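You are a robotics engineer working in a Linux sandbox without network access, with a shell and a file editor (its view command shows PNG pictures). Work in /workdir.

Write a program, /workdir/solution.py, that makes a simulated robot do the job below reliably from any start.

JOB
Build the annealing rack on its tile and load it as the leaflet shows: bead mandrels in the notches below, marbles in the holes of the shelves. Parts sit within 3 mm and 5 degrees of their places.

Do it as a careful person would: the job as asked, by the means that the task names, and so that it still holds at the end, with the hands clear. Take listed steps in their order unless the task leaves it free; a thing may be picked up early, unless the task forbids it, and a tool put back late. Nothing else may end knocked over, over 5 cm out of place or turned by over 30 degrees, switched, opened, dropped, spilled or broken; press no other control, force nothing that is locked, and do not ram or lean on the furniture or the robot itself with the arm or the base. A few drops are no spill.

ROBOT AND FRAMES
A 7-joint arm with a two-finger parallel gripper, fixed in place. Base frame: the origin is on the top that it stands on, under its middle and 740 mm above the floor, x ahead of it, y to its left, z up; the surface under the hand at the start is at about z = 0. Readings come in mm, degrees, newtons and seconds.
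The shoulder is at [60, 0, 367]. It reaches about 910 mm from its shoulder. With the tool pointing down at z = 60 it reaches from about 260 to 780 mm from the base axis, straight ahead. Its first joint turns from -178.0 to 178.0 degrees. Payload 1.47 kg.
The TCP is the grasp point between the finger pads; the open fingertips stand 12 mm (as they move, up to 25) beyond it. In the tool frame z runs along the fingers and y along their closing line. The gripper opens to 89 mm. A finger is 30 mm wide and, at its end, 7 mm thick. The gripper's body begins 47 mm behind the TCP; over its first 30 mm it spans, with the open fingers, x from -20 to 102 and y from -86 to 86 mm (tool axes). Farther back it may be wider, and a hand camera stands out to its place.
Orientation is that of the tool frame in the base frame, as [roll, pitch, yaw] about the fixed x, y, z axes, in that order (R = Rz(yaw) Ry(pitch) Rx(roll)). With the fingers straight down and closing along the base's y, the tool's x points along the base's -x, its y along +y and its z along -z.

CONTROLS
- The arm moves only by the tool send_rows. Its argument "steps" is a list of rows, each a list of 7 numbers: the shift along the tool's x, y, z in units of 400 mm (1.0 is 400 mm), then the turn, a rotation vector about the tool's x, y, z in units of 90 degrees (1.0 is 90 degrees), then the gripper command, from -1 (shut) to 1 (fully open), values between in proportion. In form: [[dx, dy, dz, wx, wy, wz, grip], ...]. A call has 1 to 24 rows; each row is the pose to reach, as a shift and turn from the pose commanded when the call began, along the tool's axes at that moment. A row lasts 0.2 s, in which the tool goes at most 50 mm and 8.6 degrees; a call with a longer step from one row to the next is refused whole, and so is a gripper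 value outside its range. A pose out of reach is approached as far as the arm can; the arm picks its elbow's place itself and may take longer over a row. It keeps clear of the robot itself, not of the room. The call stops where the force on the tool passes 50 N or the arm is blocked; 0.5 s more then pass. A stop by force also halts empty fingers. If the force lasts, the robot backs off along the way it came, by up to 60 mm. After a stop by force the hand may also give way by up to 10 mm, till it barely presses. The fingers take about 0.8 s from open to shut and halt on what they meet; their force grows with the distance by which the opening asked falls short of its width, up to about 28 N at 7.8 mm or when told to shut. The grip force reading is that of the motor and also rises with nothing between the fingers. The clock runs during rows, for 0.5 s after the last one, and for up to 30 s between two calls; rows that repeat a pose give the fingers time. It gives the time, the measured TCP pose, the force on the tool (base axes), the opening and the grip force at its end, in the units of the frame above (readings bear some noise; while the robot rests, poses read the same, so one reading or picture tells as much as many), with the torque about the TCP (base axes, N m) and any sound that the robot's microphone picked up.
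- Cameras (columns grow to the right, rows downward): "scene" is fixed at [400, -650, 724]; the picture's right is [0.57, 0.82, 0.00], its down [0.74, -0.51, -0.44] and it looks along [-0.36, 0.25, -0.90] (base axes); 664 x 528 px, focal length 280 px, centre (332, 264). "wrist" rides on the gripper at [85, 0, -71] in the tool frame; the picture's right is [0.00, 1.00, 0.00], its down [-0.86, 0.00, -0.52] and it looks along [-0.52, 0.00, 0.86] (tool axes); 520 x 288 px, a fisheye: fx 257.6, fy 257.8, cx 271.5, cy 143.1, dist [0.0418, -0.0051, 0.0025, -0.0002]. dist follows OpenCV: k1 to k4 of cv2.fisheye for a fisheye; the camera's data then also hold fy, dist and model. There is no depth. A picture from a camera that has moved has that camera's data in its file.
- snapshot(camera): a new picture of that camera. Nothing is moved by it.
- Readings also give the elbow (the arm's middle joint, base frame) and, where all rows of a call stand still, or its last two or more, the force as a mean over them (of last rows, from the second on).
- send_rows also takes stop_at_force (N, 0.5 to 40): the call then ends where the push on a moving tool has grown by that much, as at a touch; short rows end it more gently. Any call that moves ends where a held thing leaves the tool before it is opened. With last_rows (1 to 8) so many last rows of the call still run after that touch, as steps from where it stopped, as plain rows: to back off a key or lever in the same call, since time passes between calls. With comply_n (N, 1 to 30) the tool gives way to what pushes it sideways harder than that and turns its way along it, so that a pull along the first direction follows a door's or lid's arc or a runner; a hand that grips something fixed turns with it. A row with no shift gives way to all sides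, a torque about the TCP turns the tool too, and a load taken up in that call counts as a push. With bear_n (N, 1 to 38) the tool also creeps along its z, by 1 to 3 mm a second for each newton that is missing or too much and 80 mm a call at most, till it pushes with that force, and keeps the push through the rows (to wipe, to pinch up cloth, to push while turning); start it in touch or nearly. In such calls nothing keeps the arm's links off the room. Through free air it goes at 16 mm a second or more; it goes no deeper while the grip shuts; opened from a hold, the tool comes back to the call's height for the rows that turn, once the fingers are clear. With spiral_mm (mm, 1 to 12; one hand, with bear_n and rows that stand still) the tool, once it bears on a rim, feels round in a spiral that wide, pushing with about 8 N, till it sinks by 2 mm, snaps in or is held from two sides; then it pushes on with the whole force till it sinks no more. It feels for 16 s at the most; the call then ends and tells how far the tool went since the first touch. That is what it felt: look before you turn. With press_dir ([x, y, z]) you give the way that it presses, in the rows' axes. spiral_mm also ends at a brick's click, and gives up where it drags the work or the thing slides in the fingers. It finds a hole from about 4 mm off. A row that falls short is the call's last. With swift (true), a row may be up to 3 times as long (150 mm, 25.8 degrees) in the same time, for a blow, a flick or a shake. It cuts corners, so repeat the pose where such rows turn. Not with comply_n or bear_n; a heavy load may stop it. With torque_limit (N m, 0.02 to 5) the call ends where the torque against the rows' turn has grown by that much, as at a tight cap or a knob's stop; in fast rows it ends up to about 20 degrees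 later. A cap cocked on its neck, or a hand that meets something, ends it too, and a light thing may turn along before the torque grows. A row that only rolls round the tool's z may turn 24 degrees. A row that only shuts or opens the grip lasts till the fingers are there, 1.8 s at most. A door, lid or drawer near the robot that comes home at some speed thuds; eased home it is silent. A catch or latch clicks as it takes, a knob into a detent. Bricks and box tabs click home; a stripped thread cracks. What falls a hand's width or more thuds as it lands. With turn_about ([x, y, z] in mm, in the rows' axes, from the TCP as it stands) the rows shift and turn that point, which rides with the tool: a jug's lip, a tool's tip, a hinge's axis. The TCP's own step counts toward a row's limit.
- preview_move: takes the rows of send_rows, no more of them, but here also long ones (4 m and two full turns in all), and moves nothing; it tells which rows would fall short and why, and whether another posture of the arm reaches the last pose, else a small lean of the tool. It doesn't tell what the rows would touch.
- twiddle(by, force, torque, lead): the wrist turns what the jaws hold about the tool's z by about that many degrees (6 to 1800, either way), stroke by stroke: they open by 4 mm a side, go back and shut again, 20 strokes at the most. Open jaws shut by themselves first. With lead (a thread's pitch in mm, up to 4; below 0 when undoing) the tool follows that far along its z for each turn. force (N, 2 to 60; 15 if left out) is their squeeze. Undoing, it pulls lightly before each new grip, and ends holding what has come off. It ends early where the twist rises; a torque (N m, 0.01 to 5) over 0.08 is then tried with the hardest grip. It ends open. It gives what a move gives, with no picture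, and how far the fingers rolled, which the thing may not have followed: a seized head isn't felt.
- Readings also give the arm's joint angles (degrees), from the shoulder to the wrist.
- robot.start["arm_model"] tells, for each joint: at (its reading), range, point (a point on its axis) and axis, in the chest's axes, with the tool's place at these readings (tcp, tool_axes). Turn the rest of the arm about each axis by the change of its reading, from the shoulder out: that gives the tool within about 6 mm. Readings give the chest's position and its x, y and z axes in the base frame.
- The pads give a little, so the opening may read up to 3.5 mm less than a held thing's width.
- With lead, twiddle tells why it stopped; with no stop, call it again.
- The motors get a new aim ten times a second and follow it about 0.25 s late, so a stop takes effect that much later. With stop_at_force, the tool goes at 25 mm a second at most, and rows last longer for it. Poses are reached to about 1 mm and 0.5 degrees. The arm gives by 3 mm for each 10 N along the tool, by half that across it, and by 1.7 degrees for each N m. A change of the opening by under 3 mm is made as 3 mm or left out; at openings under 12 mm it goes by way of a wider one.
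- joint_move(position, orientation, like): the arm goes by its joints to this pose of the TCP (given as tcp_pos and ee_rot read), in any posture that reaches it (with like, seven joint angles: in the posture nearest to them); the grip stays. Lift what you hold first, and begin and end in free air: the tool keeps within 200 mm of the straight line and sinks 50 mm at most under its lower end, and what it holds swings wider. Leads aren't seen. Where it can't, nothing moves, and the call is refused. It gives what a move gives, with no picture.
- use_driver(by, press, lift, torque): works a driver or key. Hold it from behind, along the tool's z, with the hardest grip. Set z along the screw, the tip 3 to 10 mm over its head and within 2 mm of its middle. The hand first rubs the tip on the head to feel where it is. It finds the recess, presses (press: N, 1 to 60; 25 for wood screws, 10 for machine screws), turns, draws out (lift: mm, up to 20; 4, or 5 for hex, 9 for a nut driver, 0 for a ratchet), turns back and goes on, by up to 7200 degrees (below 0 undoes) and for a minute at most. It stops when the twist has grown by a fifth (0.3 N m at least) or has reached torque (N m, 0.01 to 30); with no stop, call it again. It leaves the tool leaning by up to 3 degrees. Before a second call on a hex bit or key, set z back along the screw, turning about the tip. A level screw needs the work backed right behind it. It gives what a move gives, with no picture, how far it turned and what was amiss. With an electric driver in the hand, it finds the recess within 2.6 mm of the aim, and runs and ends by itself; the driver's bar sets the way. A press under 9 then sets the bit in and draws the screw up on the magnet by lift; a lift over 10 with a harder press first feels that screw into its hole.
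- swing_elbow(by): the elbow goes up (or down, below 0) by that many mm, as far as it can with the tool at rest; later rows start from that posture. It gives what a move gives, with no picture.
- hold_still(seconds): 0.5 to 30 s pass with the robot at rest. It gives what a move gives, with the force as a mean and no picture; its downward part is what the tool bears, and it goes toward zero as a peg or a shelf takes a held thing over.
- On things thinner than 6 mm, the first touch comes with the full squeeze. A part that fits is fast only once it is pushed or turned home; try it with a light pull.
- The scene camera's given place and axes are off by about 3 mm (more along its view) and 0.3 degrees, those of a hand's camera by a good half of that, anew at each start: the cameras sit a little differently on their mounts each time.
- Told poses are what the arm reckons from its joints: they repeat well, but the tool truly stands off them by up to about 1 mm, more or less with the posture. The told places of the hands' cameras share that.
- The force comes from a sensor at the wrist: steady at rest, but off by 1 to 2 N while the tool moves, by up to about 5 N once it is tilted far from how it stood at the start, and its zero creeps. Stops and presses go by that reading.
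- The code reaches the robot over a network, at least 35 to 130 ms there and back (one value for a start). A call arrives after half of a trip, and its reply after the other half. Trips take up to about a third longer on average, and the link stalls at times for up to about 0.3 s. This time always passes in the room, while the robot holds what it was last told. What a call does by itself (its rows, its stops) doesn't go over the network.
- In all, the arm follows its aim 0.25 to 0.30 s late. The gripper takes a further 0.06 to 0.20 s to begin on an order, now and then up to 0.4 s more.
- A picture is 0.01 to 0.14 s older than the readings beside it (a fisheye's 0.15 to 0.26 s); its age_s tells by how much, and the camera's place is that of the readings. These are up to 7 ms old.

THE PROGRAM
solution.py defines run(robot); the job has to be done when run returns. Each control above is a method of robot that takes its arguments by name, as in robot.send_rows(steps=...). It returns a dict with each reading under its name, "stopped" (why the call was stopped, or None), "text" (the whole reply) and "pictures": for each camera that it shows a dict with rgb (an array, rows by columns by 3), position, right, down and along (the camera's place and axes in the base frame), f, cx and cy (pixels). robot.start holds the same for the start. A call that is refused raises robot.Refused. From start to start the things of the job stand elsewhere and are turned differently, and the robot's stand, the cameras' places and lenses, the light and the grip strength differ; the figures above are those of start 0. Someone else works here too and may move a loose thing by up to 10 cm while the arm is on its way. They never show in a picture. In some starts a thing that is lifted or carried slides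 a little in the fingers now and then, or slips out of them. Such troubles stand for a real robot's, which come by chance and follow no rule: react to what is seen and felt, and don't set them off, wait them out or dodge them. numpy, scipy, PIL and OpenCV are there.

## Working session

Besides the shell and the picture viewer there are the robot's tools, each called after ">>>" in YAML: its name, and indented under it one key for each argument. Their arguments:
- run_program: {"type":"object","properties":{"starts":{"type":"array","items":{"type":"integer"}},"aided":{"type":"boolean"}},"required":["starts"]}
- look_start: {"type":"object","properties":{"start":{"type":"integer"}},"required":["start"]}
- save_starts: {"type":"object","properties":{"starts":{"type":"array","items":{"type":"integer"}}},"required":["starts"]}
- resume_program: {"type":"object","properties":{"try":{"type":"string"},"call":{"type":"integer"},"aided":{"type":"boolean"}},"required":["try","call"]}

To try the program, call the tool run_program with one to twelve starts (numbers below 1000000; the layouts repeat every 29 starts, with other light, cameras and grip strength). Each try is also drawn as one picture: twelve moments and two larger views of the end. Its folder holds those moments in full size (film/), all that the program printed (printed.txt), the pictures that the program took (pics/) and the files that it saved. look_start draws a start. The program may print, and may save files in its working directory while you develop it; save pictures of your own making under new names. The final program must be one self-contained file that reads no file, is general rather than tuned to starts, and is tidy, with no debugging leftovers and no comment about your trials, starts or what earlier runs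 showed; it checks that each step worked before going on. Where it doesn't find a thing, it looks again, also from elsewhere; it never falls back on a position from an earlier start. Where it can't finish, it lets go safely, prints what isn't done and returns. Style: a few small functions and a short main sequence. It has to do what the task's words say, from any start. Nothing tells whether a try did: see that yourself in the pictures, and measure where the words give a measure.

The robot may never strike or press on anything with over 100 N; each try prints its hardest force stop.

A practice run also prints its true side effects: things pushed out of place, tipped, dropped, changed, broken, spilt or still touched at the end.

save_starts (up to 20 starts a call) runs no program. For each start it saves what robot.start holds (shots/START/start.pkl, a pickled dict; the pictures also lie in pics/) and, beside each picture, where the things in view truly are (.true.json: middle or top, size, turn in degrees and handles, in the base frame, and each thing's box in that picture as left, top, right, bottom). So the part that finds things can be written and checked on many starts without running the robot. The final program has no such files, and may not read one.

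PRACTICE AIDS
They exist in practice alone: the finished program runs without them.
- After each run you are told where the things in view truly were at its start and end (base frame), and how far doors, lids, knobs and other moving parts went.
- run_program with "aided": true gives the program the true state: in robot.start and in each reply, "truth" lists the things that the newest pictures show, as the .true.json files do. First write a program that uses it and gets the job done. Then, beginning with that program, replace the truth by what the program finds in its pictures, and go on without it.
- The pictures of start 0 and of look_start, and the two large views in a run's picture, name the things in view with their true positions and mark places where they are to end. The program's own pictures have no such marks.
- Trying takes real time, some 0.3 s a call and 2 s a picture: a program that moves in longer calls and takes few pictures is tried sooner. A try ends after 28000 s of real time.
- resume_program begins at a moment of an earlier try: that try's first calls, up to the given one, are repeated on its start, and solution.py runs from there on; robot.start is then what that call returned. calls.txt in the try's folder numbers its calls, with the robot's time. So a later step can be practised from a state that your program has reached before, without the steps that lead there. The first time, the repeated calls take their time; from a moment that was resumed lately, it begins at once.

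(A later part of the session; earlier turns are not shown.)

```bash
cd /workdir && ls && cat mk.sh && wc -l src/* && cat src/a_geom.py src/b_kit.py
```

```text
__pycache__
a.txt
b.txt
base.py
cams4.pkl
col.py
dev.py
ds.py
g.py
g2.py
lf.py
meas.py
mk.sh
pics
pl.py
rect.py
run.sh
runs
shots
sm.py
solution.py
src
start0
sv.py
t1.py
t_cal.py
t_col.py
t_dbg.py
t_det.py
t_kit.py
t_lf.py
t_lf2.py
t_plan.py
t_show.py
t_w.py
tab.py
v
#!/bin/bash
# mk.sh [final]
cd /workdir; cat src/[a-g]_*.py > solution.py; [ "$1" = final ] || cat src/z_dev.py >> solution.py; python -m py_compile solution.py; wc -l solution.py
  183 src/a_geom.py
  206 src/b_kit.py
  305 src/c_vision.py
  181 src/d_arm.py
  174 src/e_bench.py
  137 src/f_plan.py
  116 src/g_job.py
   44 src/z_dev.py
 1346 total
"""Builds the annealing rack on its tile and loads it.

Lengths are in mm and angles in degrees. Poses are 4x4 matrices in the kit's
frame: its origin is on the table under the tile's middle, x runs along the
tile, y toward the leaflet and z up.
"""
import functools
import itertools
from dataclasses import dataclass, field

import cv2
import numpy as np
from scipy import ndimage
from scipy.spatial.transform import Rotation

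X, Y, Z = np.eye(3)
inv = np.linalg.inv


# ---------------------------------------------------------------- geometry

def pose(place=(0, 0, 0), turn=(0, 0, 0)):
    """The pose with this origin and this rotation vector."""
    matrix = np.eye(4)
    matrix[:3, :3] = cv2.Rodrigues(np.radians(np.array(turn, float)))[0]
    matrix[:3, 3] = place
    return matrix


def turn(axis, angle):
    return pose(turn=axis * angle)


def turn_of(matrix):
    return Rotation.from_matrix(matrix[:3, :3]).as_rotvec(degrees=True)


def hand_pose(place, heading, lean=0):
    """Fingers down, the camera toward `heading` and raised by `lean`."""
    return pose(place) @ turn(Z, heading) @ turn(Y, -lean) @ turn(X, 180)


def apply(matrix, points):
    return np.asarray(points) @ matrix[:3, :3].T + matrix[:3, 3]


def unit(vectors):
    return vectors / (np.linalg.norm(vectors, axis=-1, keepdims=True) + 1e-9)


def angle_between(a, b):
    return np.degrees(np.arccos(np.clip(unit(a) @ unit(b), -1, 1)))


def raised(frame, height):
    return pose(Z * height) @ frame


def swung(frame, axis, onto):
    """The frame, turned about its origin by the least turn that takes `axis` onto `onto`."""
    result = frame.copy()
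    result[:3, :3] = turn(unit(np.cross(axis, onto)), angle_between(axis, onto))[:3, :3] @ frame[:3, :3]
    return result


def spread(poses, points):
    """The points as carried by each of many poses: (poses, points, 3)."""
    return points @ poses[:, :3, :3].transpose(0, 2, 1) + poses[:, None, :3, 3]


def grid(*ranges):
    return np.stack(np.meshgrid(*ranges, indexing="ij"), -1).reshape(-1, len(ranges))


class Body:
    """A union of solids, each (frame, half sizes, radius about z, radius all round)."""

    def __init__(self, solids=()):
        self.solids = list(solids)

    def __add__(self, other):
        return Body(self.solids + other.solids)

    def at(self, frame):
        return Body((frame @ solid[0], *solid[1:]) for solid in self.solids)

    def distance(self, points, far=40.0):
        """Signed distance of the points from the body, capped at `far`."""
        flat = np.asarray(points, float).reshape(-1, 3)
        nearest = np.full(len(flat), far)
        low, high = flat.min(0, initial=np.inf) - far, flat.max(0, initial=-np.inf) + far
        for frame, half, corner, ball in self.solids:
            extent = np.abs(frame[:3, :3]) @ half
            if (frame[:3, 3] + extent < low).any() or (frame[:3, 3] - extent > high).any():
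                continue
            x, y, z = (np.abs((flat - frame[:3, 3]) @ frame[:3, :3]) - half + ball).T
            side = outside(x + corner, y + corner) - corner
            nearest = np.minimum(nearest, outside(side, z) - ball)
        return nearest.reshape(np.shape(points)[:-1])

    def skin(self, step):
        """Points on the surface of each solid, about `step` apart."""
        points = [np.zeros((0, 3))]
        for frame, half, corner, ball in self.solids:
            shell = grid(*(np.linspace(-h, h, int(np.ceil(2 * h / step)) + 1) for h in half))
            shell = shell[(np.abs(shell) > half - 1e-6).any(1)]
            if corner:
                shell[:, :2] *= corner / np.maximum(np.linalg.norm(shell[:, :2], axis=1, keepdims=True), corner)
            points.append(apply(frame, unit(shell) * ball if ball else shell))
        return np.vstack(points)


def outside(a, b):
    """Signed distance from the quarter plane where a and b are both negative."""
    return np.sqrt(np.maximum(a, 0) ** 2 + np.maximum(b, 0) ** 2) + np.minimum(np.maximum(a, b), 0)


def box(xs, ys, zs):
    ends = np.array([xs, ys, zs], float)
    return Body([(pose(ends.mean(1)), np.ptp(ends, axis=1) / 2, 0, 0)])


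def rod(radius, zs, x=0, y=0):
    return Body([(pose((x, y, np.mean(zs))), np.array([radius, radius, np.ptp(zs) / 2]), radius, 0)])


def ball(radius):
    return Body([(pose(), np.full(3, float(radius)), 0, radius)])


def union(bodies):
    return sum(bodies, Body())


# An outline is an array of samples, each five vectors: a point, the tangent,
# the normals of the two faces that meet there, and (radius, 0, 0). A sample
# with a radius lies on the axis of a round surface and stands for its contour.

def rims(corners, zs, step=8, sharp=True):
    """The edges of a prism. Clockwise corners make it a hole."""
    starts = np.c_[corners, np.zeros(len(corners))]
    sides = np.roll(starts, -1, 0) - starts
    normals = np.cross(unit(sides), Z)
    samples = []
    for start, side, normal, before in zip(starts, sides, normals, np.roll(normals, 1, 0)):
        count = max(1, round(np.linalg.norm(side) / step))
        for share, (z, face) in itertools.product((np.arange(count) + 0.5) / count, zip(zs[::-1], (Z, -Z))):
            samples.append([start + share * side + z * Z, unit(side), normal, face, 0 * X])
        if sharp and len(zs) == 2:
            samples += [[start + z * Z, Z, normal, before, 0 * X] for z in np.linspace(*zs, 5)[1:-1]]
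    return np.array(samples)


def oblong(half_x, half_y, x=0, y=0):
    return np.array([(-1, -1), (1, -1), (1, 1), (-1, 1)]) * (half_x, half_y) + (x, y)


def circle(radius, x=0, y=0, count=16):
    angles = np.arange(count) * 2 * np.pi / count
    return np.c_[np.cos(angles), np.sin(angles)] * radius / np.cos(np.pi / count) + (x, y)


def hole_rims(radius, places, zs):
    return np.vstack([rims(circle(radius, *place)[::-1], zs, sharp=False) for place in places])


def flanks(radius, zs):
    """The two contour lines of a rod along z."""
    return np.array([[z * Z, side * Z, 0 * X, 0 * X, radius * X] for z in zs for side in (1, -1)])


def globe(radius):
    return np.array([[0 * X, unit(way), 0 * X, 0 * X, radius * X] for way in grid(*[(-1., 0., 1.)] * 3) if way.any()])


def contour(outline, eyes):
    """The outline's points as seen from each eye, and which of them face it."""
    points, tangents, normals, others, radii = outline.transpose(1, 0, 2)
    rays = unit(points - eyes[:, None])
    across = np.cross(tangents, rays)
    facing = np.minimum((rays * normals).sum(-1), (rays * others).sum(-1)) < -0.05
    rounded = (radii[:, 0] > 0) & (np.linalg.norm(across, axis=-1) > 0.2)
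    return points + radii[:, :1] * unit(across), facing | rounded


# ---------------------------------------------------------------- the kit

SIDES = (-1, 1)
MAT_TOP, TILE_TOP = 14, 30
TILE_HOLES = [(x, y) for y in (40, -40) for x in (-91, 91)]
NOTCHES = (-54, -18, 18, 54)

TABLE = box((-900, 900), (-500, 900), (-50, 0))
MAT = box((-310, 310), (-220, 100), (0, MAT_TOP))
TILE = box((-104, 104), (-66, 66), (MAT_TOP, TILE_TOP))
HOLDERS = union(
    body for s in SIDES for body in (
        box((s * 152, s * 180), (-9, 79), (MAT_TOP, 28)),
        box((s * 152, s * 180), (-179, -91), (MAT_TOP, 25)),
        box((s * 203.5, s * 228.5), (-96.5, 56.5), (MAT_TOP, 25)),
        box((s * 258, s * 298), (-120, 40), (MAT_TOP, 26)),
        box((s * 24, s * 32), (-197, -113), (MAT_TOP, 39)),
        box((s * 108, s * 116), (-197, -113), (MAT_TOP, 39)),
        box((s * 104, s * 117), (-12, 12), (MAT_TOP, 24)),
        box((s * 70, s * 94), (-79, 79), (MAT_TOP, 24))))
FIXTURES = TABLE + MAT + TILE + HOLDERS
ROBOT_STAND = (box((-138, 138), (-136, 218), (55, 100)) + rod(110, (0, 55))
               + rod(68, (100, 430), 60) + rod(45, (100, 1200), -110, 170))

TILE_OUTLINE = np.vstack(
    [rims(oblong(104, 66), [TILE_TOP], 6), hole_rims(6.5, TILE_HOLES, [TILE_TOP])]
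    + [rims(oblong(70.7, 6.6, 0, s * 40)[::-1], [TILE_TOP], 5) for s in SIDES])
KIT_OUTLINE = np.vstack(
    [TILE_OUTLINE, rims(oblong(310, 160, 0, -60), [MAT_TOP], 16)]
    + [rims(oblong(14, 44, s * 166, 35), [28]) for s in SIDES]
    + [hole_rims(6.6, [(s * 166, 5), (s * 166, 65)], [28]) for s in SIDES])


@dataclass(eq=False)
class Kind:
    """A kind of thing: its shape and colour, and how it can lie and be held."""
    name: str
    body: Body
    outline: np.ndarray
    core: np.ndarray          # points that show the thing's own colour
    colour: tuple             # ranges of brightness, red, blue and red + blue
    postures: list            # turns in which it is searched for
    symmetries: list = field(default_factory=lambda: [pose()])
    grips: list = field(default_factory=list)
    homes: list = field(default_factory=list)     # its places in the holders
    goals: list = field(default_factory=list)     # its places in the rack
    sink: float = 0                               # how deep it goes into such a place
    stands: list = field(default_factory=list)    # turns in which it can be set down, the handiest first


@dataclass(eq=False)
class Grip:
    hand: np.ndarray          # the hand's pose in the part's frame
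    width: float
    cost: float


def tip_reach(gap):
    """How far the fingertips stand beyond the TCP at this opening."""
    return np.interp(gap, (22, 35, 50, 70, 89), (25.3, 24.7, 22.9, 18.8, 12.4))


def grip(frame, width, lean, depth, cost=0.0):
    """Fingers closing along the frame's y, their tips `depth` past its origin."""
    hand = frame @ hand_pose((0, 0, 0), 0, lean) @ pose((0, 0, depth - tip_reach(width)))
    return Grip(hand, width, cost)


def corner_depth(lean, below):
    """The depth at which a leaning finger's lowest corner is `below` the grip point."""
    return (below - 15 * abs(np.sin(np.radians(lean)))) / np.cos(np.radians(lean))


def spins(axis, step, end=360):
    return [turn(axis, angle) for angle in np.arange(0, end, step)]


def products(*groups):
    return [np.linalg.multi_dot([pose(), *turns]) for turns in itertools.product(*groups)]


def rest_profile():
    corners = [(-70, -18), (70, -18), (70, 18)]
    for x in NOTCHES[::-1]:
        corners += [(x + 7.5, 18), (x + 2.8, 10), (x + 2.8, 7), (x - 2.8, 7), (x - 2.8, 10), (x - 7.5, 18)]
    return np.array(corners + [(-70, 18)])


UPRIGHT = turn(X, 90)         # a rest's y, which points to its notches, turned up
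LYING = turn(Y, 90)           # a rod's z turned level
ROUND = products(spins(Z, 15), spins(X, 180))
LEANS = (0, 15, -15, 30, -30, 45, -45)

REST = Kind(
    "rest",
    box((-70, 70), (-18, 7), (-6, 6)) + union(
        box(xs, (7, 18), (-6, 6)) for xs in ((-70, -61), (-47, -25), (-11, 11), (25, 47), (61, 70))),
    rims(rest_profile(), (-6, 6), 5),
    grid((-64, -36, 0, 36, 64), (0, 13), [0]),
    ((-4, 1), (0.35, 1.2), (-0.6, -0.12), (0.04, 0.8)),
    products(spins(Z, 6), [turn(X, roll) for roll in (0, 45, 90, -45)]) + products(spins(Z, 15), [LYING]),
    spins(Y, 180),
    [grip(pose((x, 9, 0)) @ inv(UPRIGHT), 12, lean, corner_depth(lean, below), abs(x) / 25 + (10 - below) / 3)
     for x in (0, 36, -36) for lean in LEANS for below in (10, 6)]
    + [grip(turn(Y, side), 36, lean, corner_depth(lean, 4.5), 1) for side in (0, 180) for lean in LEANS],
    [pose((s * 216, -20, 35)) @ turn(Z, 90) @ UPRIGHT for s in SIDES],
    [pose((0, y, 40)) @ UPRIGHT for y in (40, -40)], 8,
    [products(spins(Z, 45, 180), [UPRIGHT]), products(spins(Z, 30), [LYING])])

MANDREL = Kind(
    "mandrel",
    ball(11) + rod(2, (-62, 62)),
    np.vstack([flanks(10.9, (-3, 0, 3)), flanks(2.8, (-21, -17, 17, 21)),
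               flanks(2, [s * z for s in SIDES for z in range(28, 62, 4)]),
               rims(circle(2, count=4), (-62, 62), sharp=False), globe(11.6)]),
    grid((-5, 5), (-5, 5), (-5, 5)),
    ((-1.2, 1), (-0.8, -0.1), (0.24, 1.5), (0.1, 1)),
    products(spins(Z, 6, 180), [LYING]),
    ROUND,
    [grip(inv(LYING), 21, lean, 8) for lean in LEANS],
    [pose((s * 70, y, 33)) @ LYING for s in SIDES for y in (-130, -180)],
    [pose((x, 0, 49)) @ turn(Z, 90) @ LYING for x in NOTCHES], 12,
    [products(spins(Z, 45, 180), [LYING])])

POST = Kind(
    "post",
    rod(11, (-26, 26)) + rod(6, (-36, 36)),
    np.vstack([flanks(11, np.linspace(-23, 23, 10)), flanks(6, (-33, -30, 30, 33)),
               rims(circle(11), (-26, 26), sharp=False), rims(circle(6, count=10), (-36, 36), sharp=False)]),
    np.vstack([grid((-4, 4), (-4, 4), (-20, 0, 20)), [(0, 0, -31), (0, 0, 31)]]),
    ((-0.68, 1), (-0.13, 0.12), (-0.07, 0.2), (0.008, 0.1)),
    [pose()] + products(spins(Z, 12, 180), [LYING]) + products(spins(Z, 20), [turn(Y, 68), turn(Y, 42)]),
    ROUND,
    [grip(pose((0, 0, 12)), 22, lean, 11) for lean in (0, 15, -15, 30, -30)]
    + [grip(pose((0, 0, z)), 22, lean, corner_depth(90 - abs(lean), 9), 1 + abs(z - 8) / 10)
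       for z in (8, 0, 16) for lean in (-45, -35, -55, 45, 55, 65)]
    + [grip(inv(LYING), 22, lean, corner_depth(lean, 8.5), 1) for lean in LEANS[:5]]
    + [grip(UPRIGHT, 72, lean, corner_depth(lean, 7), 3) for lean in LEANS[:5]],
    [pose((s * 166, y, 54)) for s in SIDES for y in (5, 65)],
    [pose((x, y, 56)) for x, y in TILE_HOLES], 10,
    [[pose()]])

SHELF = Kind(
    "shelf",
    box((-103, 103), (-25, 25), (-6, 6)),
    np.vstack([rims(oblong(103, 25), (-6, 6)), hole_rims(6.6, [(-91, 0), (91, 0)], (-6, 6)),
               hole_rims(7.3, [(-36, 0), (36, 0)], (-6, 6))]),
    grid(np.linspace(-95, 95, 5), (-17, 17), [4]),
    ((-0.6, 1), (-0.04, 0.1), (-0.1, 0.045), (-0.045, 0.03)),
    spins(Z, 4, 180),
    products(spins(Z, 180), spins(X, 180)),
    [grip(pose((x, 0, 0), X * roll), 50, lean, corner_depth(lean, 9 + abs(roll) / 5), abs(x) / 10 + abs(roll) / 2)
     for x in (0, 20, -20) for lean in LEANS[:5] for roll in (0, 8, -8, 14, -14)],
    [pose((s * 278, -40, 32)) @ turn(Z, 90) for s in SIDES],
    [pose((0, y, 88)) for y in (40, -40)], 10,
    [spins(Z, 90, 180)])

MARBLE = Kind(
    "marble",
    ball(14),
    globe(14),
    grid((-6, 6), (-6, 6), (-6, 6)),
    ((-1.2, 1), (-1.5, -0.15), (-0.35, 0.1), (-2, -0.14)),
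    [pose()],
    products(spins(Z, 15), [turn(Y, lean) for lean in LEANS]),
    [grip(pose(), 28, 0, depth, 8 - depth) for depth in (8, 5)],
    [pose((s * 166, y, 37)) for s in SIDES for y in (-105, -165)],
    [pose((s * 36, y, 106)) for y in (40, -40) for s in SIDES], 2)

LEAFLET = Kind(
    "leaflet",
    box((-211, 211), (-8, 298), (-150, 0)),
    rims(oblong(210, 148.5, 0, 148.5), [0], 10),
    np.vstack([grid(np.linspace(-204, 204, 15), [4], [0]), grid((-206, 206), (20, 50, 80), [0])]),
    ((-0.4, 1), (-0.04, 0.06), (-0.02, 0.1), (0.02, 0.11)),
    [turn(Z, yaw) @ turn(X, 60) for yaw in range(-30, 31, 2)])

PARTS = (REST, MANDREL, POST, SHELF, MARBLE)


def hand_body(gap):
    """The fingers and the rest of the hand at this opening, in the tool's frame."""
    inner, tip = gap / 2, tip_reach(gap)
    fingers = union(
        body for s in SIDES for body in (
            box((-15, 15), (s * inner, s * (inner + 7)), (tip - 7, tip)),
            box((-15, 15), (s * inner, s * (inner + 10)), (tip - 16, tip - 7)),
            box((-15, 15), (s * inner, s * (inner + 13)), (tip - 42, tip - 16))))
    links = union(
        body for s in SIDES for body in (
            box((-17, 17), (s * inner, s * (inner + 22)), (tip - 56, tip - 40)),
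            box((-17, 17), (s * inner, s * (inner + 37)), (tip - 70, tip - 54)),
            box((-17, 17), (s * inner, s * (55 + 0.36 * gap)), (tip - 95, tip - 66))))
    housing = (box((-22, 22), (-54, 54), (-80, -47)) + box((-38, 38), (-52, 52), (-150, -80))
               + box((-62, -38), (-18, 18), (-128, -85)) + rod(44, (-260, -150))
               + box((38, 95), (-7, 7), (-140, -95))
               + box((-15, 15), (-15, 15), (-30, 1)).at(pose((85, 0, -71)) @ turn(Y, -31)))
    return fingers, links + housing


@functools.cache
def hand_skin(gap):
    fingers, rest = hand_body(gap)
    return fingers.skin(5), rest.skin(12)
```

```bash
cd /workdir && cat src/c_vision.py src/d_arm.py
```

```text
# ---------------------------------------------------------------- vision

def camera_pose(picture):
    matrix = pose(picture["position"])
    axes = np.transpose([picture[key] for key in ("right", "down", "along")])
    matrix[:3, :3] = Rotation.from_matrix(axes).as_matrix()
    return matrix


def tones_of(rgb):
    """Log brightness, and log ratios of red and of blue to green."""
    red, green, blue = cv2.split(np.log(cv2.GaussianBlur(rgb.astype(np.float32), (0, 0), 1.0) + 2))
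    return np.dstack([green - np.percentile(green, 85), red - green, blue - green])


class View:
    """A picture with its camera's pose and whatever of the hand it shows."""

    def __init__(self, picture, camera, hand=Body(), white=(0, 0, 0)):
        self.picture, self.camera = picture, camera
        self.focal, self.centre = (picture["f"], picture.get("fy", picture["f"])), (picture["cx"], picture["cy"])
        self.smooth = cv2.GaussianBlur(picture["rgb"].astype(np.float32), (0, 0), 0.7)
        self.tones = tones_of(picture["rgb"]) - np.float32(white)
        self.clear = np.zeros(self.smooth.shape[:2], np.uint8)
        self.clear[3:-3, 8:-8] = 1
        self.maps = {}
        self.mask(hand)

    @property
    def eye(self):
        return self.camera[:3, 3]

    def bend(self, angle):
        """How far from the picture's centre a ray at this angle lands, in focal lengths."""
        if self.picture.get("model") == "fisheye":
            return angle * np.polyval([*self.picture["dist"][::-1], 1], angle * angle)
        return np.tan(angle)

    def project(self, points, camera=None):
        camera = self.camera if camera is None else camera
        local = (points - camera[:3, 3]) @ camera[:3, :3]
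        radius = np.hypot(local[..., 0], local[..., 1]) + 1e-9
        bent = self.bend(np.minimum(np.arctan2(radius, local[..., 2]), 1.5))
        return local[..., :2] * (bent / radius)[..., None] * self.focal + self.centre

    def mask(self, body):
        """Leaves out the pixels that look at the body."""
        rows, columns = self.clear.shape
        flat = (grid(np.arange(rows), np.arange(columns))[:, ::-1] - self.centre) / self.focal
        angles = np.linspace(0, 1.5, 100)
        angle = np.interp(np.linalg.norm(flat, axis=1), self.bend(angles), angles)
        rays = self.camera[:3, :3] @ np.vstack([unit(flat).T * np.sin(angle), np.cos(angle)])
        for frame, half, _, _ in body.solids:
            eye, ways = apply(inv(frame), self.eye)[:, None], frame[:3, :3].T @ rays + 1e-9
            ends = (-half[:, None] - eye) / ways, (half[:, None] - eye) / ways
            enter, leave = np.minimum(*ends).max(0), np.maximum(*ends).min(0)
            self.clear[((leave > enter) & (enter > 0)).reshape(rows, columns)] = 0

    def index(self, pixels):
        """Row and column of each pixel; all outside fall on the border."""
        rows, columns = self.clear.shape
        whole = np.rint(pixels).astype(int)
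        return whole[..., 1].clip(0, rows - 1), whole[..., 0].clip(0, columns - 1)

    def colour_map(self, kind):
        """How well each pixel has the kind's colour, from 0 to 1."""
        if kind not in self.maps:
            light, red, blue = cv2.split(self.tones)
            margins = [np.minimum(tone - low, high - tone) / soft for tone, (low, high), soft in
                       zip((light, red, blue, red + blue), kind.colour, (0.2, 0.03, 0.03, 0.02))]
            self.maps[kind] = np.clip(np.min(margins, 0) + 0.5, 0, 1)
        return self.maps[kind]

    def edge_map(self):
        """For eight directions, how surely an edge runs that way near each pixel."""
        if "edges" not in self.maps:
            dy, dx = np.gradient(cv2.GaussianBlur(self.smooth, (0, 0), 0.6), axis=(0, 1))
            total = (dx * dx + dy * dy).sum(-1)
            layers = []
            for angle in np.arange(8) * np.pi / 8:
                across = ((dy * np.cos(angle) - dx * np.sin(angle)) ** 2).sum(-1)
                sure = (across / (total + 1e-3)) ** 3 * across / (across + 25)
                layers.append(cv2.GaussianBlur(cv2.dilate(sure, np.ones((2, 2))), (0, 0), 1.0))
            self.maps["edges"] = np.dstack(layers)
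        return self.maps["edges"]

    def sees(self, points, own, others):
        """Which points are in the picture and hidden neither by their own body nor by others."""
        steps = np.array([1.5, 3, 5, 8, 12, 16, 21, 27, 34, 42, 50, 60, 70, 82, 95])
        rays = points[:, None] + unit(self.eye - points)[:, None] * steps[:, None]
        return ((self.clear[self.index(self.project(points))] > 0)
                & (own.distance(rays, 2) > -0.3).all(1)
                & (others.distance(rays, 2) > np.minimum(steps / 8 - 0.5, 1.2)).all(1))

    def match(self, outline, frame, own, others, reach):
        """Finds the edge near each visible outline point, up to `reach` pixels off.

        Gives the points (in their own frame), the normals in the picture, the
        pixels found and a weight that is near 0 where there is no edge."""
        points, facing = (a[0] for a in contour(outline, apply(inv(frame), self.eye)[None]))
        facing[facing] = self.sees(apply(frame, points[facing]), own.at(frame), others)
        points, tangents = points[facing], outline[facing, 1]
        pixels = self.project(apply(frame, points))
        normals = unit(self.project(apply(frame, points + 0.2 * tangents)) - pixels)[:, ::-1] * (1, -1)
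        if not len(points):
            return points, normals, pixels, np.zeros(0)
        offsets = np.arange(-reach - 1, reach + 1.01, 0.5)
        lines = pixels[:, None] + normals[:, None] * offsets[:, None]
        along = normals[:, None, ::-1] * (1, -1)
        strips = [cv2.remap(self.smooth, np.float32(lines + s * along), None, cv2.INTER_CUBIC) for s in (-1, 0, 1)]
        profile = np.mean(strips, 0)
        slope = np.linalg.norm(profile[:, 2:] - profile[:, :-2], axis=-1)
        left, middle, right = slope[:, :-2], slope[:, 1:-1], slope[:, 2:]
        offsets = offsets[2:-2] + 0.25 * (left - right) / np.minimum(left - 2 * middle + right, -1e-6)
        sure = np.where((middle >= left) & (middle > right), middle ** 2 / (middle ** 2 + 30), 0)
        best = np.argmax(sure * middle ** 0.25 / (1 + (offsets / reach) ** 2), axis=1)
        chosen = np.arange(len(points)), best
        found = pixels + normals * np.clip(offsets[chosen], -reach, reach)[:, None]
        return points, normals, found, sure[chosen]


def adjust(misses, weights, values, slack, scale):
    """Robust least squares on `misses(values)`, each value held near 0 by its slack."""
    for _ in range(4):
        miss = misses(values)
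        slopes = np.transpose([(misses(values + 0.01 * step) - miss) / 0.01 for step in np.eye(len(values))])
        weighted = slopes.T * weights / (1 + (miss / scale) ** 2) ** 2 / max(scale, 1.0) ** 2
        values = values - np.linalg.solve(weighted @ slopes + np.diag(slack ** -2.0),
                                          weighted @ miss + values / slack ** 2)
    return values


def fit(outline, own, guess, views, others, slack, about=None, reaches=(6, 4, 2.5, 1.5)):
    """Moves an outline onto the edges in the views; gives its pose and the share that matched.

    `slack` tells how far it may shift along, and turn about, the axes of the
    frame `about` (its own if left out). With six more figures the cameras may
    move alike on their mount, and stay so."""
    slack, about = np.array(slack, float), guess if about is None else about
    values, cameras = 0 * slack, [view.camera for view in views]

    def placed(values):
        mount = pose(values[6:9], values[9:]) if len(values) > 6 else pose()
        return about @ pose(values[:3], values[3:6]) @ inv(about) @ guess, [camera @ mount for camera in cameras]

    def misses(values):
        frame, moved = placed(values)
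        return np.concatenate([((view.project(apply(frame, points), camera) - found) * normals).sum(1)
                               for view, camera, (points, normals, found, _) in zip(views, moved, matches)])

    frame = guess
    for reach in reaches:
        matches = [view.match(outline, frame, own, others, reach) for view in views]
        weights = np.concatenate([match[3] for match in matches])
        values = adjust(misses, weights, values, slack, reach / 2)
        frame, moved = placed(values)
        for view, camera in zip(views, moved):
            view.camera = camera
    return frame, (weights * np.exp(-misses(values) ** 2 / 1.5)).sum() / (len(weights) + 4)


def colour_share(kind, poses, views):
    """For each pose, how much of the thing's core has its colour in the views."""
    points = spread(poses, kind.core)
    hits, seen = 0, 0.5
    for view in views:
        index = view.index(view.project(points))
        hits = hits + (view.colour_map(kind)[index] * view.clear[index]).sum(1)
        seen = seen + view.clear[index].sum(1)
    return hits / seen


def edge_share(kind, poses, views, samples):
    """For each pose, how much of the thing's outline lies on edges in the views."""
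    outline = np.random.default_rng(0).permutation(kind.outline)[:samples]
    turns = poses[:, :3, :3].transpose(0, 2, 1)
    tangents = outline[:, 1] @ turns
    hits, seen = 0, samples / 10
    for view in views:
        points, facing = contour(outline, (turns @ (view.eye - poses[:, :3, 3])[..., None])[..., 0])
        points = points @ turns + poses[:, None, :3, 3]
        pixels = view.project(points)
        way = view.project(points + tangents) - pixels
        direction = np.rint(np.arctan2(way[..., 1], way[..., 0]) * 8 / np.pi).astype(int) % 8
        index = view.index(pixels)
        facing = facing * view.clear[index]
        hits = hits + (view.edge_map()[(*index, direction)] * facing).sum(1)
        seen = seen + facing.sum(1)
    return hits / seen


def likeness(kind, poses, views, samples=100):
    return edge_share(kind, poses, views, samples) * colour_share(kind, poses, views)


def climb(kind, start, views, free=np.ones(6)):
    """Improves a rough pose by trying ever smaller changes."""
    random = np.random.default_rng(0)
    swing = 400 / max(np.abs(kind.outline[:, 0]).max(), 30)
    for size in (1, 1, 0.6, 0.6, 0.35, 0.2):
        steps = random.normal(size=(100, 6)) * (random.random((100, 6)) < 0.6) * size * free
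        steps[0] = 0
        poses = np.tile(start, (len(steps), 1, 1))
        poses[:, :3, :3] = Rotation.from_rotvec(steps[:, 3:] * swing, degrees=True).as_matrix() @ start[:3, :3]
        poses[:, :3, 3] += steps[:, :3] * (3, 3, 5)
        scores = likeness(kind, poses, views)
        start = poses[scores.argmax()]
    return start, scores.max()


def distinct(poses, scores, count, apart):
    """The best poses that are at least `apart` from each other."""
    chosen = []
    while len(chosen) < count and scores.max(initial=0) > 0:
        chosen.append(poses[scores.argmax()])
        scores = np.where(np.linalg.norm(poses[:, :3, 3] - chosen[-1][:3, 3], axis=1) < apart, 0, scores)
    return chosen


def best_of(kind, poses, views, count, apart):
    """Sifts many poses by colour first and then, ever more closely, by edges."""
    def in_batches(measure, *options):
        return np.concatenate([np.zeros(0)] + [measure(kind, poses[i:i + 1000], views, *options)
                                               for i in range(0, len(poses), 1000)])

    colours = in_batches(colour_share)
    poses = poses[colours > max(0.3, 0.55 * colours.max(initial=0))]
    poses = poses[np.argsort(-in_batches(edge_share, 24))[:3000]]
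    return distinct(poses, in_batches(likeness), count, apart)


def candidates(kind, views, ground, walls):
    """Rough poses in which a thing of this kind may lie on the ground, clear of the walls."""
    step, low = 4, np.array([-640, -440])
    heights = np.zeros((320, 220))
    tops = ground.skin(3)
    cells = np.rint((tops[:, :2] - low) / step).astype(int).clip(0, np.array(heights.shape) - 1)
    np.maximum.at(heights, tuple(cells.T), tops[:, 2])

    def height(places):
        cells = np.rint((places[..., :2] - low) / step).astype(int)
        return heights[cells[..., 0], cells[..., 1]]

    places = grid(np.arange(-500, 501, 5), np.arange(-285, 301, 5), [0.0])
    places = places[walls.distance(places + 20 * Z) > 8]
    columns = places[:, None] + (height(places)[:, None] + np.arange(2, 45, 8))[..., None] * Z
    hits, seen = 0, 0.3
    for view in views:
        index = view.index(view.project(columns))
        busy = cv2.dilate(view.edge_map().max(-1), np.ones((17, 17))) > 0.35
        hits = hits + (cv2.blur(view.colour_map(kind), (5, 5)) * busy * view.clear)[index]
        seen = seen + view.clear[index]
    places = places[(hits / seen).max(1) > 0.45]
    skin, poses = kind.body.skin(8), []
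    for posture in kind.postures:
        points = apply(posture, skin)
        points = points[np.argsort(points[:, 2])[:len(points) // 2:1 + len(points) // 60]]
        batch = np.tile(posture, (len(places), 1, 1))
        batch[:, :3, 3] = places + (height(places[:, None] + points) - points[:, 2]).max(1)[:, None] * Z
        poses.append(batch)
    return best_of(kind, np.concatenate(poses), views, 20, 14)


def kit_in(views):
    """The kit's rough pose in the base frame, by its pattern of colours, and how well that matched."""
    step = 5
    span = np.arange(-1100, 1101, step)
    floor = grid(span, span, [22.0])
    layers = [(MAT, (-0.8, -0.06, 0.16)), (HOLDERS, (-0.3, 0.2, -0.28)), (TILE, (0, 0, 0))]
    layers += [(kind.body.at(home), tone) for kind, tone in
               ((SHELF, (0, 0, 0)), (MARBLE, (0, -0.35, 0)), (MANDREL, (0, -0.2, 0.5))) for home in kind.homes]
    near = np.arange(-400, 401, step)
    pattern = np.tile(np.float32([0, -0.06, 0.11]), (len(near), len(near), 1))
    for body, tone in layers:
        covered = body.distance(grid(near, near, (12, 22, 32))).reshape(len(near), len(near), 3).min(-1) < 1
        pattern[covered] = tone

    def contrast(tones):
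        tones = np.float32(tones * (1, 2, 2))
        return np.clip(cv2.GaussianBlur(tones, (0, 0), 1.5) - cv2.GaussianBlur(tones, (0, 0), 10), -0.4, 0.4)

    scene = 0
    for view in views:
        index = view.index(view.project(floor).reshape(len(span), len(span), 2))
        scene = scene + contrast(np.maximum(view.tones[index], (-1.2, -1, -1))) * view.clear[index][..., None]
    scene = np.float32(scene + np.random.default_rng(0).normal(0, 0.02, scene.shape))
    best, middle = (-1, None), len(near) // 2
    for yaw in np.arange(0, 360, 2.5):
        turned = cv2.warpAffine(contrast(pattern), cv2.getRotationMatrix2D((middle, middle), yaw, 1), pattern.shape[:2])
        _, score, _, (column, row) = cv2.minMaxLoc(cv2.matchTemplate(scene, turned, cv2.TM_CCORR_NORMED))
        if score > best[0]:
            best = score, pose((span[row + middle], span[column + middle], 0), Z * yaw)
    return best[1]


def leaflet_in(views):
    """The pose of the leaflet, which stands behind the mat."""
    places = grid(np.arange(-200, 201, 6), np.arange(104, 260, 4), [6.0])
    poses = np.tile(LEAFLET.postures, (len(places), 1, 1))
    poses[:, :3, 3] = np.repeat(places, len(LEAFLET.postures), 0)
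    fits = [fit(LEAFLET.outline, Body(), guess, views, FIXTURES, (8, 3, 4, 0.3, 2, 1))
            for guess in best_of(LEAFLET, poses, views, 6, 8)]
    return max(fits, key=lambda found: found[1], default=(None, 0))


# ---------------------------------------------------------------- the arm

OPEN = 89
JOINT_EASE = np.array([1, 1, 0.4, 1, 1, 1, 1])


class Trouble(Exception):
    """A step that did not work."""


def reading_pose(reading):
    matrix = pose(reading["tcp_pos"])
    matrix[:3, :3] = Rotation.from_euler("xyz", reading["ee_rot"], degrees=True).as_matrix()
    return matrix


class Kinematics:
    """The arm's joints, from the model that the robot gives (base frame)."""

    def __init__(self, start):
        model = start["arm_model"]
        chest = np.eye(4)
        chest[:3, :3] = np.transpose(start["chest axes"])
        chest[:3, 3] = start["chest position"]
        self.at = np.array(model["at"])
        self.low, self.high = np.transpose(model["range"]) + [[8], [-8]]
        self.low[3], self.high[3] = 38, 170       # the elbow neither stretched nor folded
        self.points = apply(chest, model["point"])
        self.axes = unit(np.array(model["axis"]) @ chest[:3, :3].T)
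        self.tool = reading_pose(start)

    def forward(self, joints):
        """The tool's pose, and a point on and the direction of each axis."""
        chain, points, axes = np.eye(4), [], []
        for point, axis, angle in zip(self.points, self.axes, joints - self.at):
            points.append(apply(chain, point))
            axes.append(chain[:3, :3] @ axis)
            link = turn(axis, angle)
            link[:3, 3] = point - link[:3, :3] @ point
            chain = chain @ link
        return chain @ self.tool, np.array(points), np.array(axes)

    def solve(self, target, joints, rounds=40):
        """The joints nearest to the given ones that reach the target, or None."""
        joints = np.array(joints, float)
        for _ in range(rounds):
            tool, points, axes = self.forward(joints)
            shift = target[:3, 3] - tool[:3, 3]
            twist = turn_of(target @ inv(tool))
            if np.linalg.norm(shift) < 0.3 and np.linalg.norm(twist) < 0.1:
                return joints
            rates = np.vstack([np.cross(axes, tool[:3, 3] - points).T * np.pi / 180, axes.T * 4])
            rates *= JOINT_EASE
            step = rates.T @ np.linalg.solve(rates @ rates.T + 0.02 * np.eye(6), np.r_[shift, twist * 4])
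            step *= JOINT_EASE * min(1, 20 / np.abs(step).max())
            joints = np.clip(joints + step, self.low, self.high)
        return None

    def posture(self, target):
        """A plain, elbow-up posture that reaches the target, or None."""
        wrist = apply(target, (0, 0, -247)) - self.points[0]
        if np.linalg.norm(wrist) > 725:
            return None
        heading = np.degrees(np.arctan2(wrist[1], wrist[0]))
        side = target[:3, 0] + target[:3, 2] * target[2, 0]
        roll = heading - np.degrees(np.arctan2(side[1], side[0]))
        for twist, bend in ((0, 50), (70, 40), (-70, 40), (0, -30)):
            joints = self.solve(target, [heading, 15, 0, 115, twist, bend, (roll - twist + 180) % 360 - 180])
            if joints is not None:
                return joints
        return None


class Arm:
    """The robot, moved and read in the kit's frame."""

    def __init__(self, robot):
        self.robot, self.reading = robot, robot.start
        self.kinematics = Kinematics(robot.start)
        self.aim, self.opening = reading_pose(robot.start), OPEN
        self.kit, self.mount, self.white = pose(), pose(), np.zeros(3)

    @property
    def hand(self):
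        return inv(self.kit) @ reading_pose(self.reading)

    @property
    def gap(self):
        return self.reading["finger_gap"]

    def row(self, shift=0 * X, twist=0 * X):
        return [*map(float, shift / 400), *map(float, twist / 90), 2 * float(self.opening) / OPEN - 1]

    def jaws(self, opening):
        self.opening = min(opening, OPEN)
        self.reading = self.robot.send_rows(steps=[self.row()])

    def move(self, target, step=35, **options):
        """Goes straight to the target; tells whether nothing stopped it."""
        change = inv(self.aim) @ self.kit @ target
        shift, twist = change[:3, 3], turn_of(change)
        count = int(np.clip(np.ceil(max(np.linalg.norm(shift) / step, np.linalg.norm(twist) / 6)), 1, 24))
        rows = [self.row(shift * k / count, twist * k / count) for k in range(1, count + 1)]
        self.reading = self.robot.send_rows(steps=rows, **options)
        share = 1.0
        if self.reading["stopped"]:
            share = np.clip(apply(inv(self.aim), self.reading["tcp_pos"]) @ shift / (shift @ shift + 1e-6), 0, 1)
        self.aim = self.aim @ pose(shift * share, twist * share)
        return not self.reading["stopped"]

    def posture(self, hand, world):
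        """Joints that reach this pose with the forearm clear of the world, or None."""
        joints = self.kinematics.posture(self.kit @ hand)
        if joints is None or world.distance(self.forearm(joints), 99).min() < 65:
            return None
        return joints

    def forearm(self, joints):
        points = apply(inv(self.kit), self.kinematics.forward(joints)[1])
        return np.linspace(points[3], points[5], 8)

    def clear_way(self, first, last, load, world):
        """Whether hand, load and forearm keep well off the world from one posture to another."""
        postures = np.linspace(first, last, 6 + int(np.abs(last - first).max() / 4))
        hands = inv(self.kit) @ np.array([self.kinematics.forward(joints)[0] for joints in postures])
        points = spread(hands, np.vstack([sum(hand_body(self.gap), load).skin(16)]))
        places = hands[:, :3, 3]
        strays = places - np.linspace(places[0], places[-1], len(places))
        return (points[..., 2].min() > 95 and places[:, 2].min() > places[[0, -1], 2].min() - 40
                and np.linalg.norm(strays, axis=1).max() < 180 and world.distance(points).min() > 22
                and world.distance([self.forearm(joints) for joints in postures], 99).min() > 65)

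    def route(self, target, load, world):
        """The lowest pair of poses over the hand and the target with a clear way between, or None."""
        for lift in (0, 20, 40, 65, 90, 120, 160, 220, 300):
            level = min(self.hand[2, 3], target[2, 3]) + lift
            start, end = (raised(hand, max(0, level - hand[2, 3])) for hand in (self.hand, target))
            first = self.kinematics.solve(self.kit @ start, self.reading["joint angles"])
            last = self.kinematics.posture(self.kit @ end)
            if first is not None and last is not None and self.clear_way(first, last, load, world):
                return start, end, last
        return None

    def travel(self, target, world, load=Body(), detour=True):
        """Goes up, across and down to the target, by way of the mat's middle if need be."""
        route = self.route(target, load, world)
        if route is None and detour:
            heading = np.degrees(np.arctan2(*-inv(self.kit)[1::-1, 3]))
            self.travel(hand_pose((0, -60, 260), heading), world, load, False)
            route = self.route(target, load, world)
        if route is None:
            raise Trouble("there is no clear way")
        start, end, joints = route
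        if start[2, 3] > self.hand[2, 3] + 1 and not self.move(start):
            raise Trouble("stopped on the way up")
        self.aim = self.kit @ end
        angles = Rotation.from_matrix(self.aim[:3, :3]).as_euler("xyz", degrees=True)
        try:
            self.reading = self.robot.joint_move(
                position=self.aim[:3, 3].tolist(), orientation=angles.tolist(), like=joints.tolist())
        except self.robot.Refused as refusal:
            self.aim = reading_pose(self.reading)
            raise Trouble(str(refusal)) from refusal
        if self.reading["stopped"]:
            self.aim = reading_pose(self.reading)
            raise Trouble("stopped on the way")
        if end[2, 3] > target[2, 3] + 1 and not self.move(target, 15, stop_at_force=8):
            raise Trouble("stopped on the way down")

    def shoot(self, camera="wrist"):
        """A picture at rest, with the hand's pose in the base frame and its opening."""
        self.reading = self.robot.hold_still(seconds=0.5)
        picture = self.robot.snapshot(camera=camera)["pictures"][camera]
        return picture, reading_pose(self.reading), self.gap

    def view(self, shot):
        picture, hand, gap = shot
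        camera = inv(self.kit) @ camera_pose(picture) @ self.mount
        return View(picture, camera, sum(hand_body(gap), Body()).at(inv(self.kit) @ hand), self.white)
```

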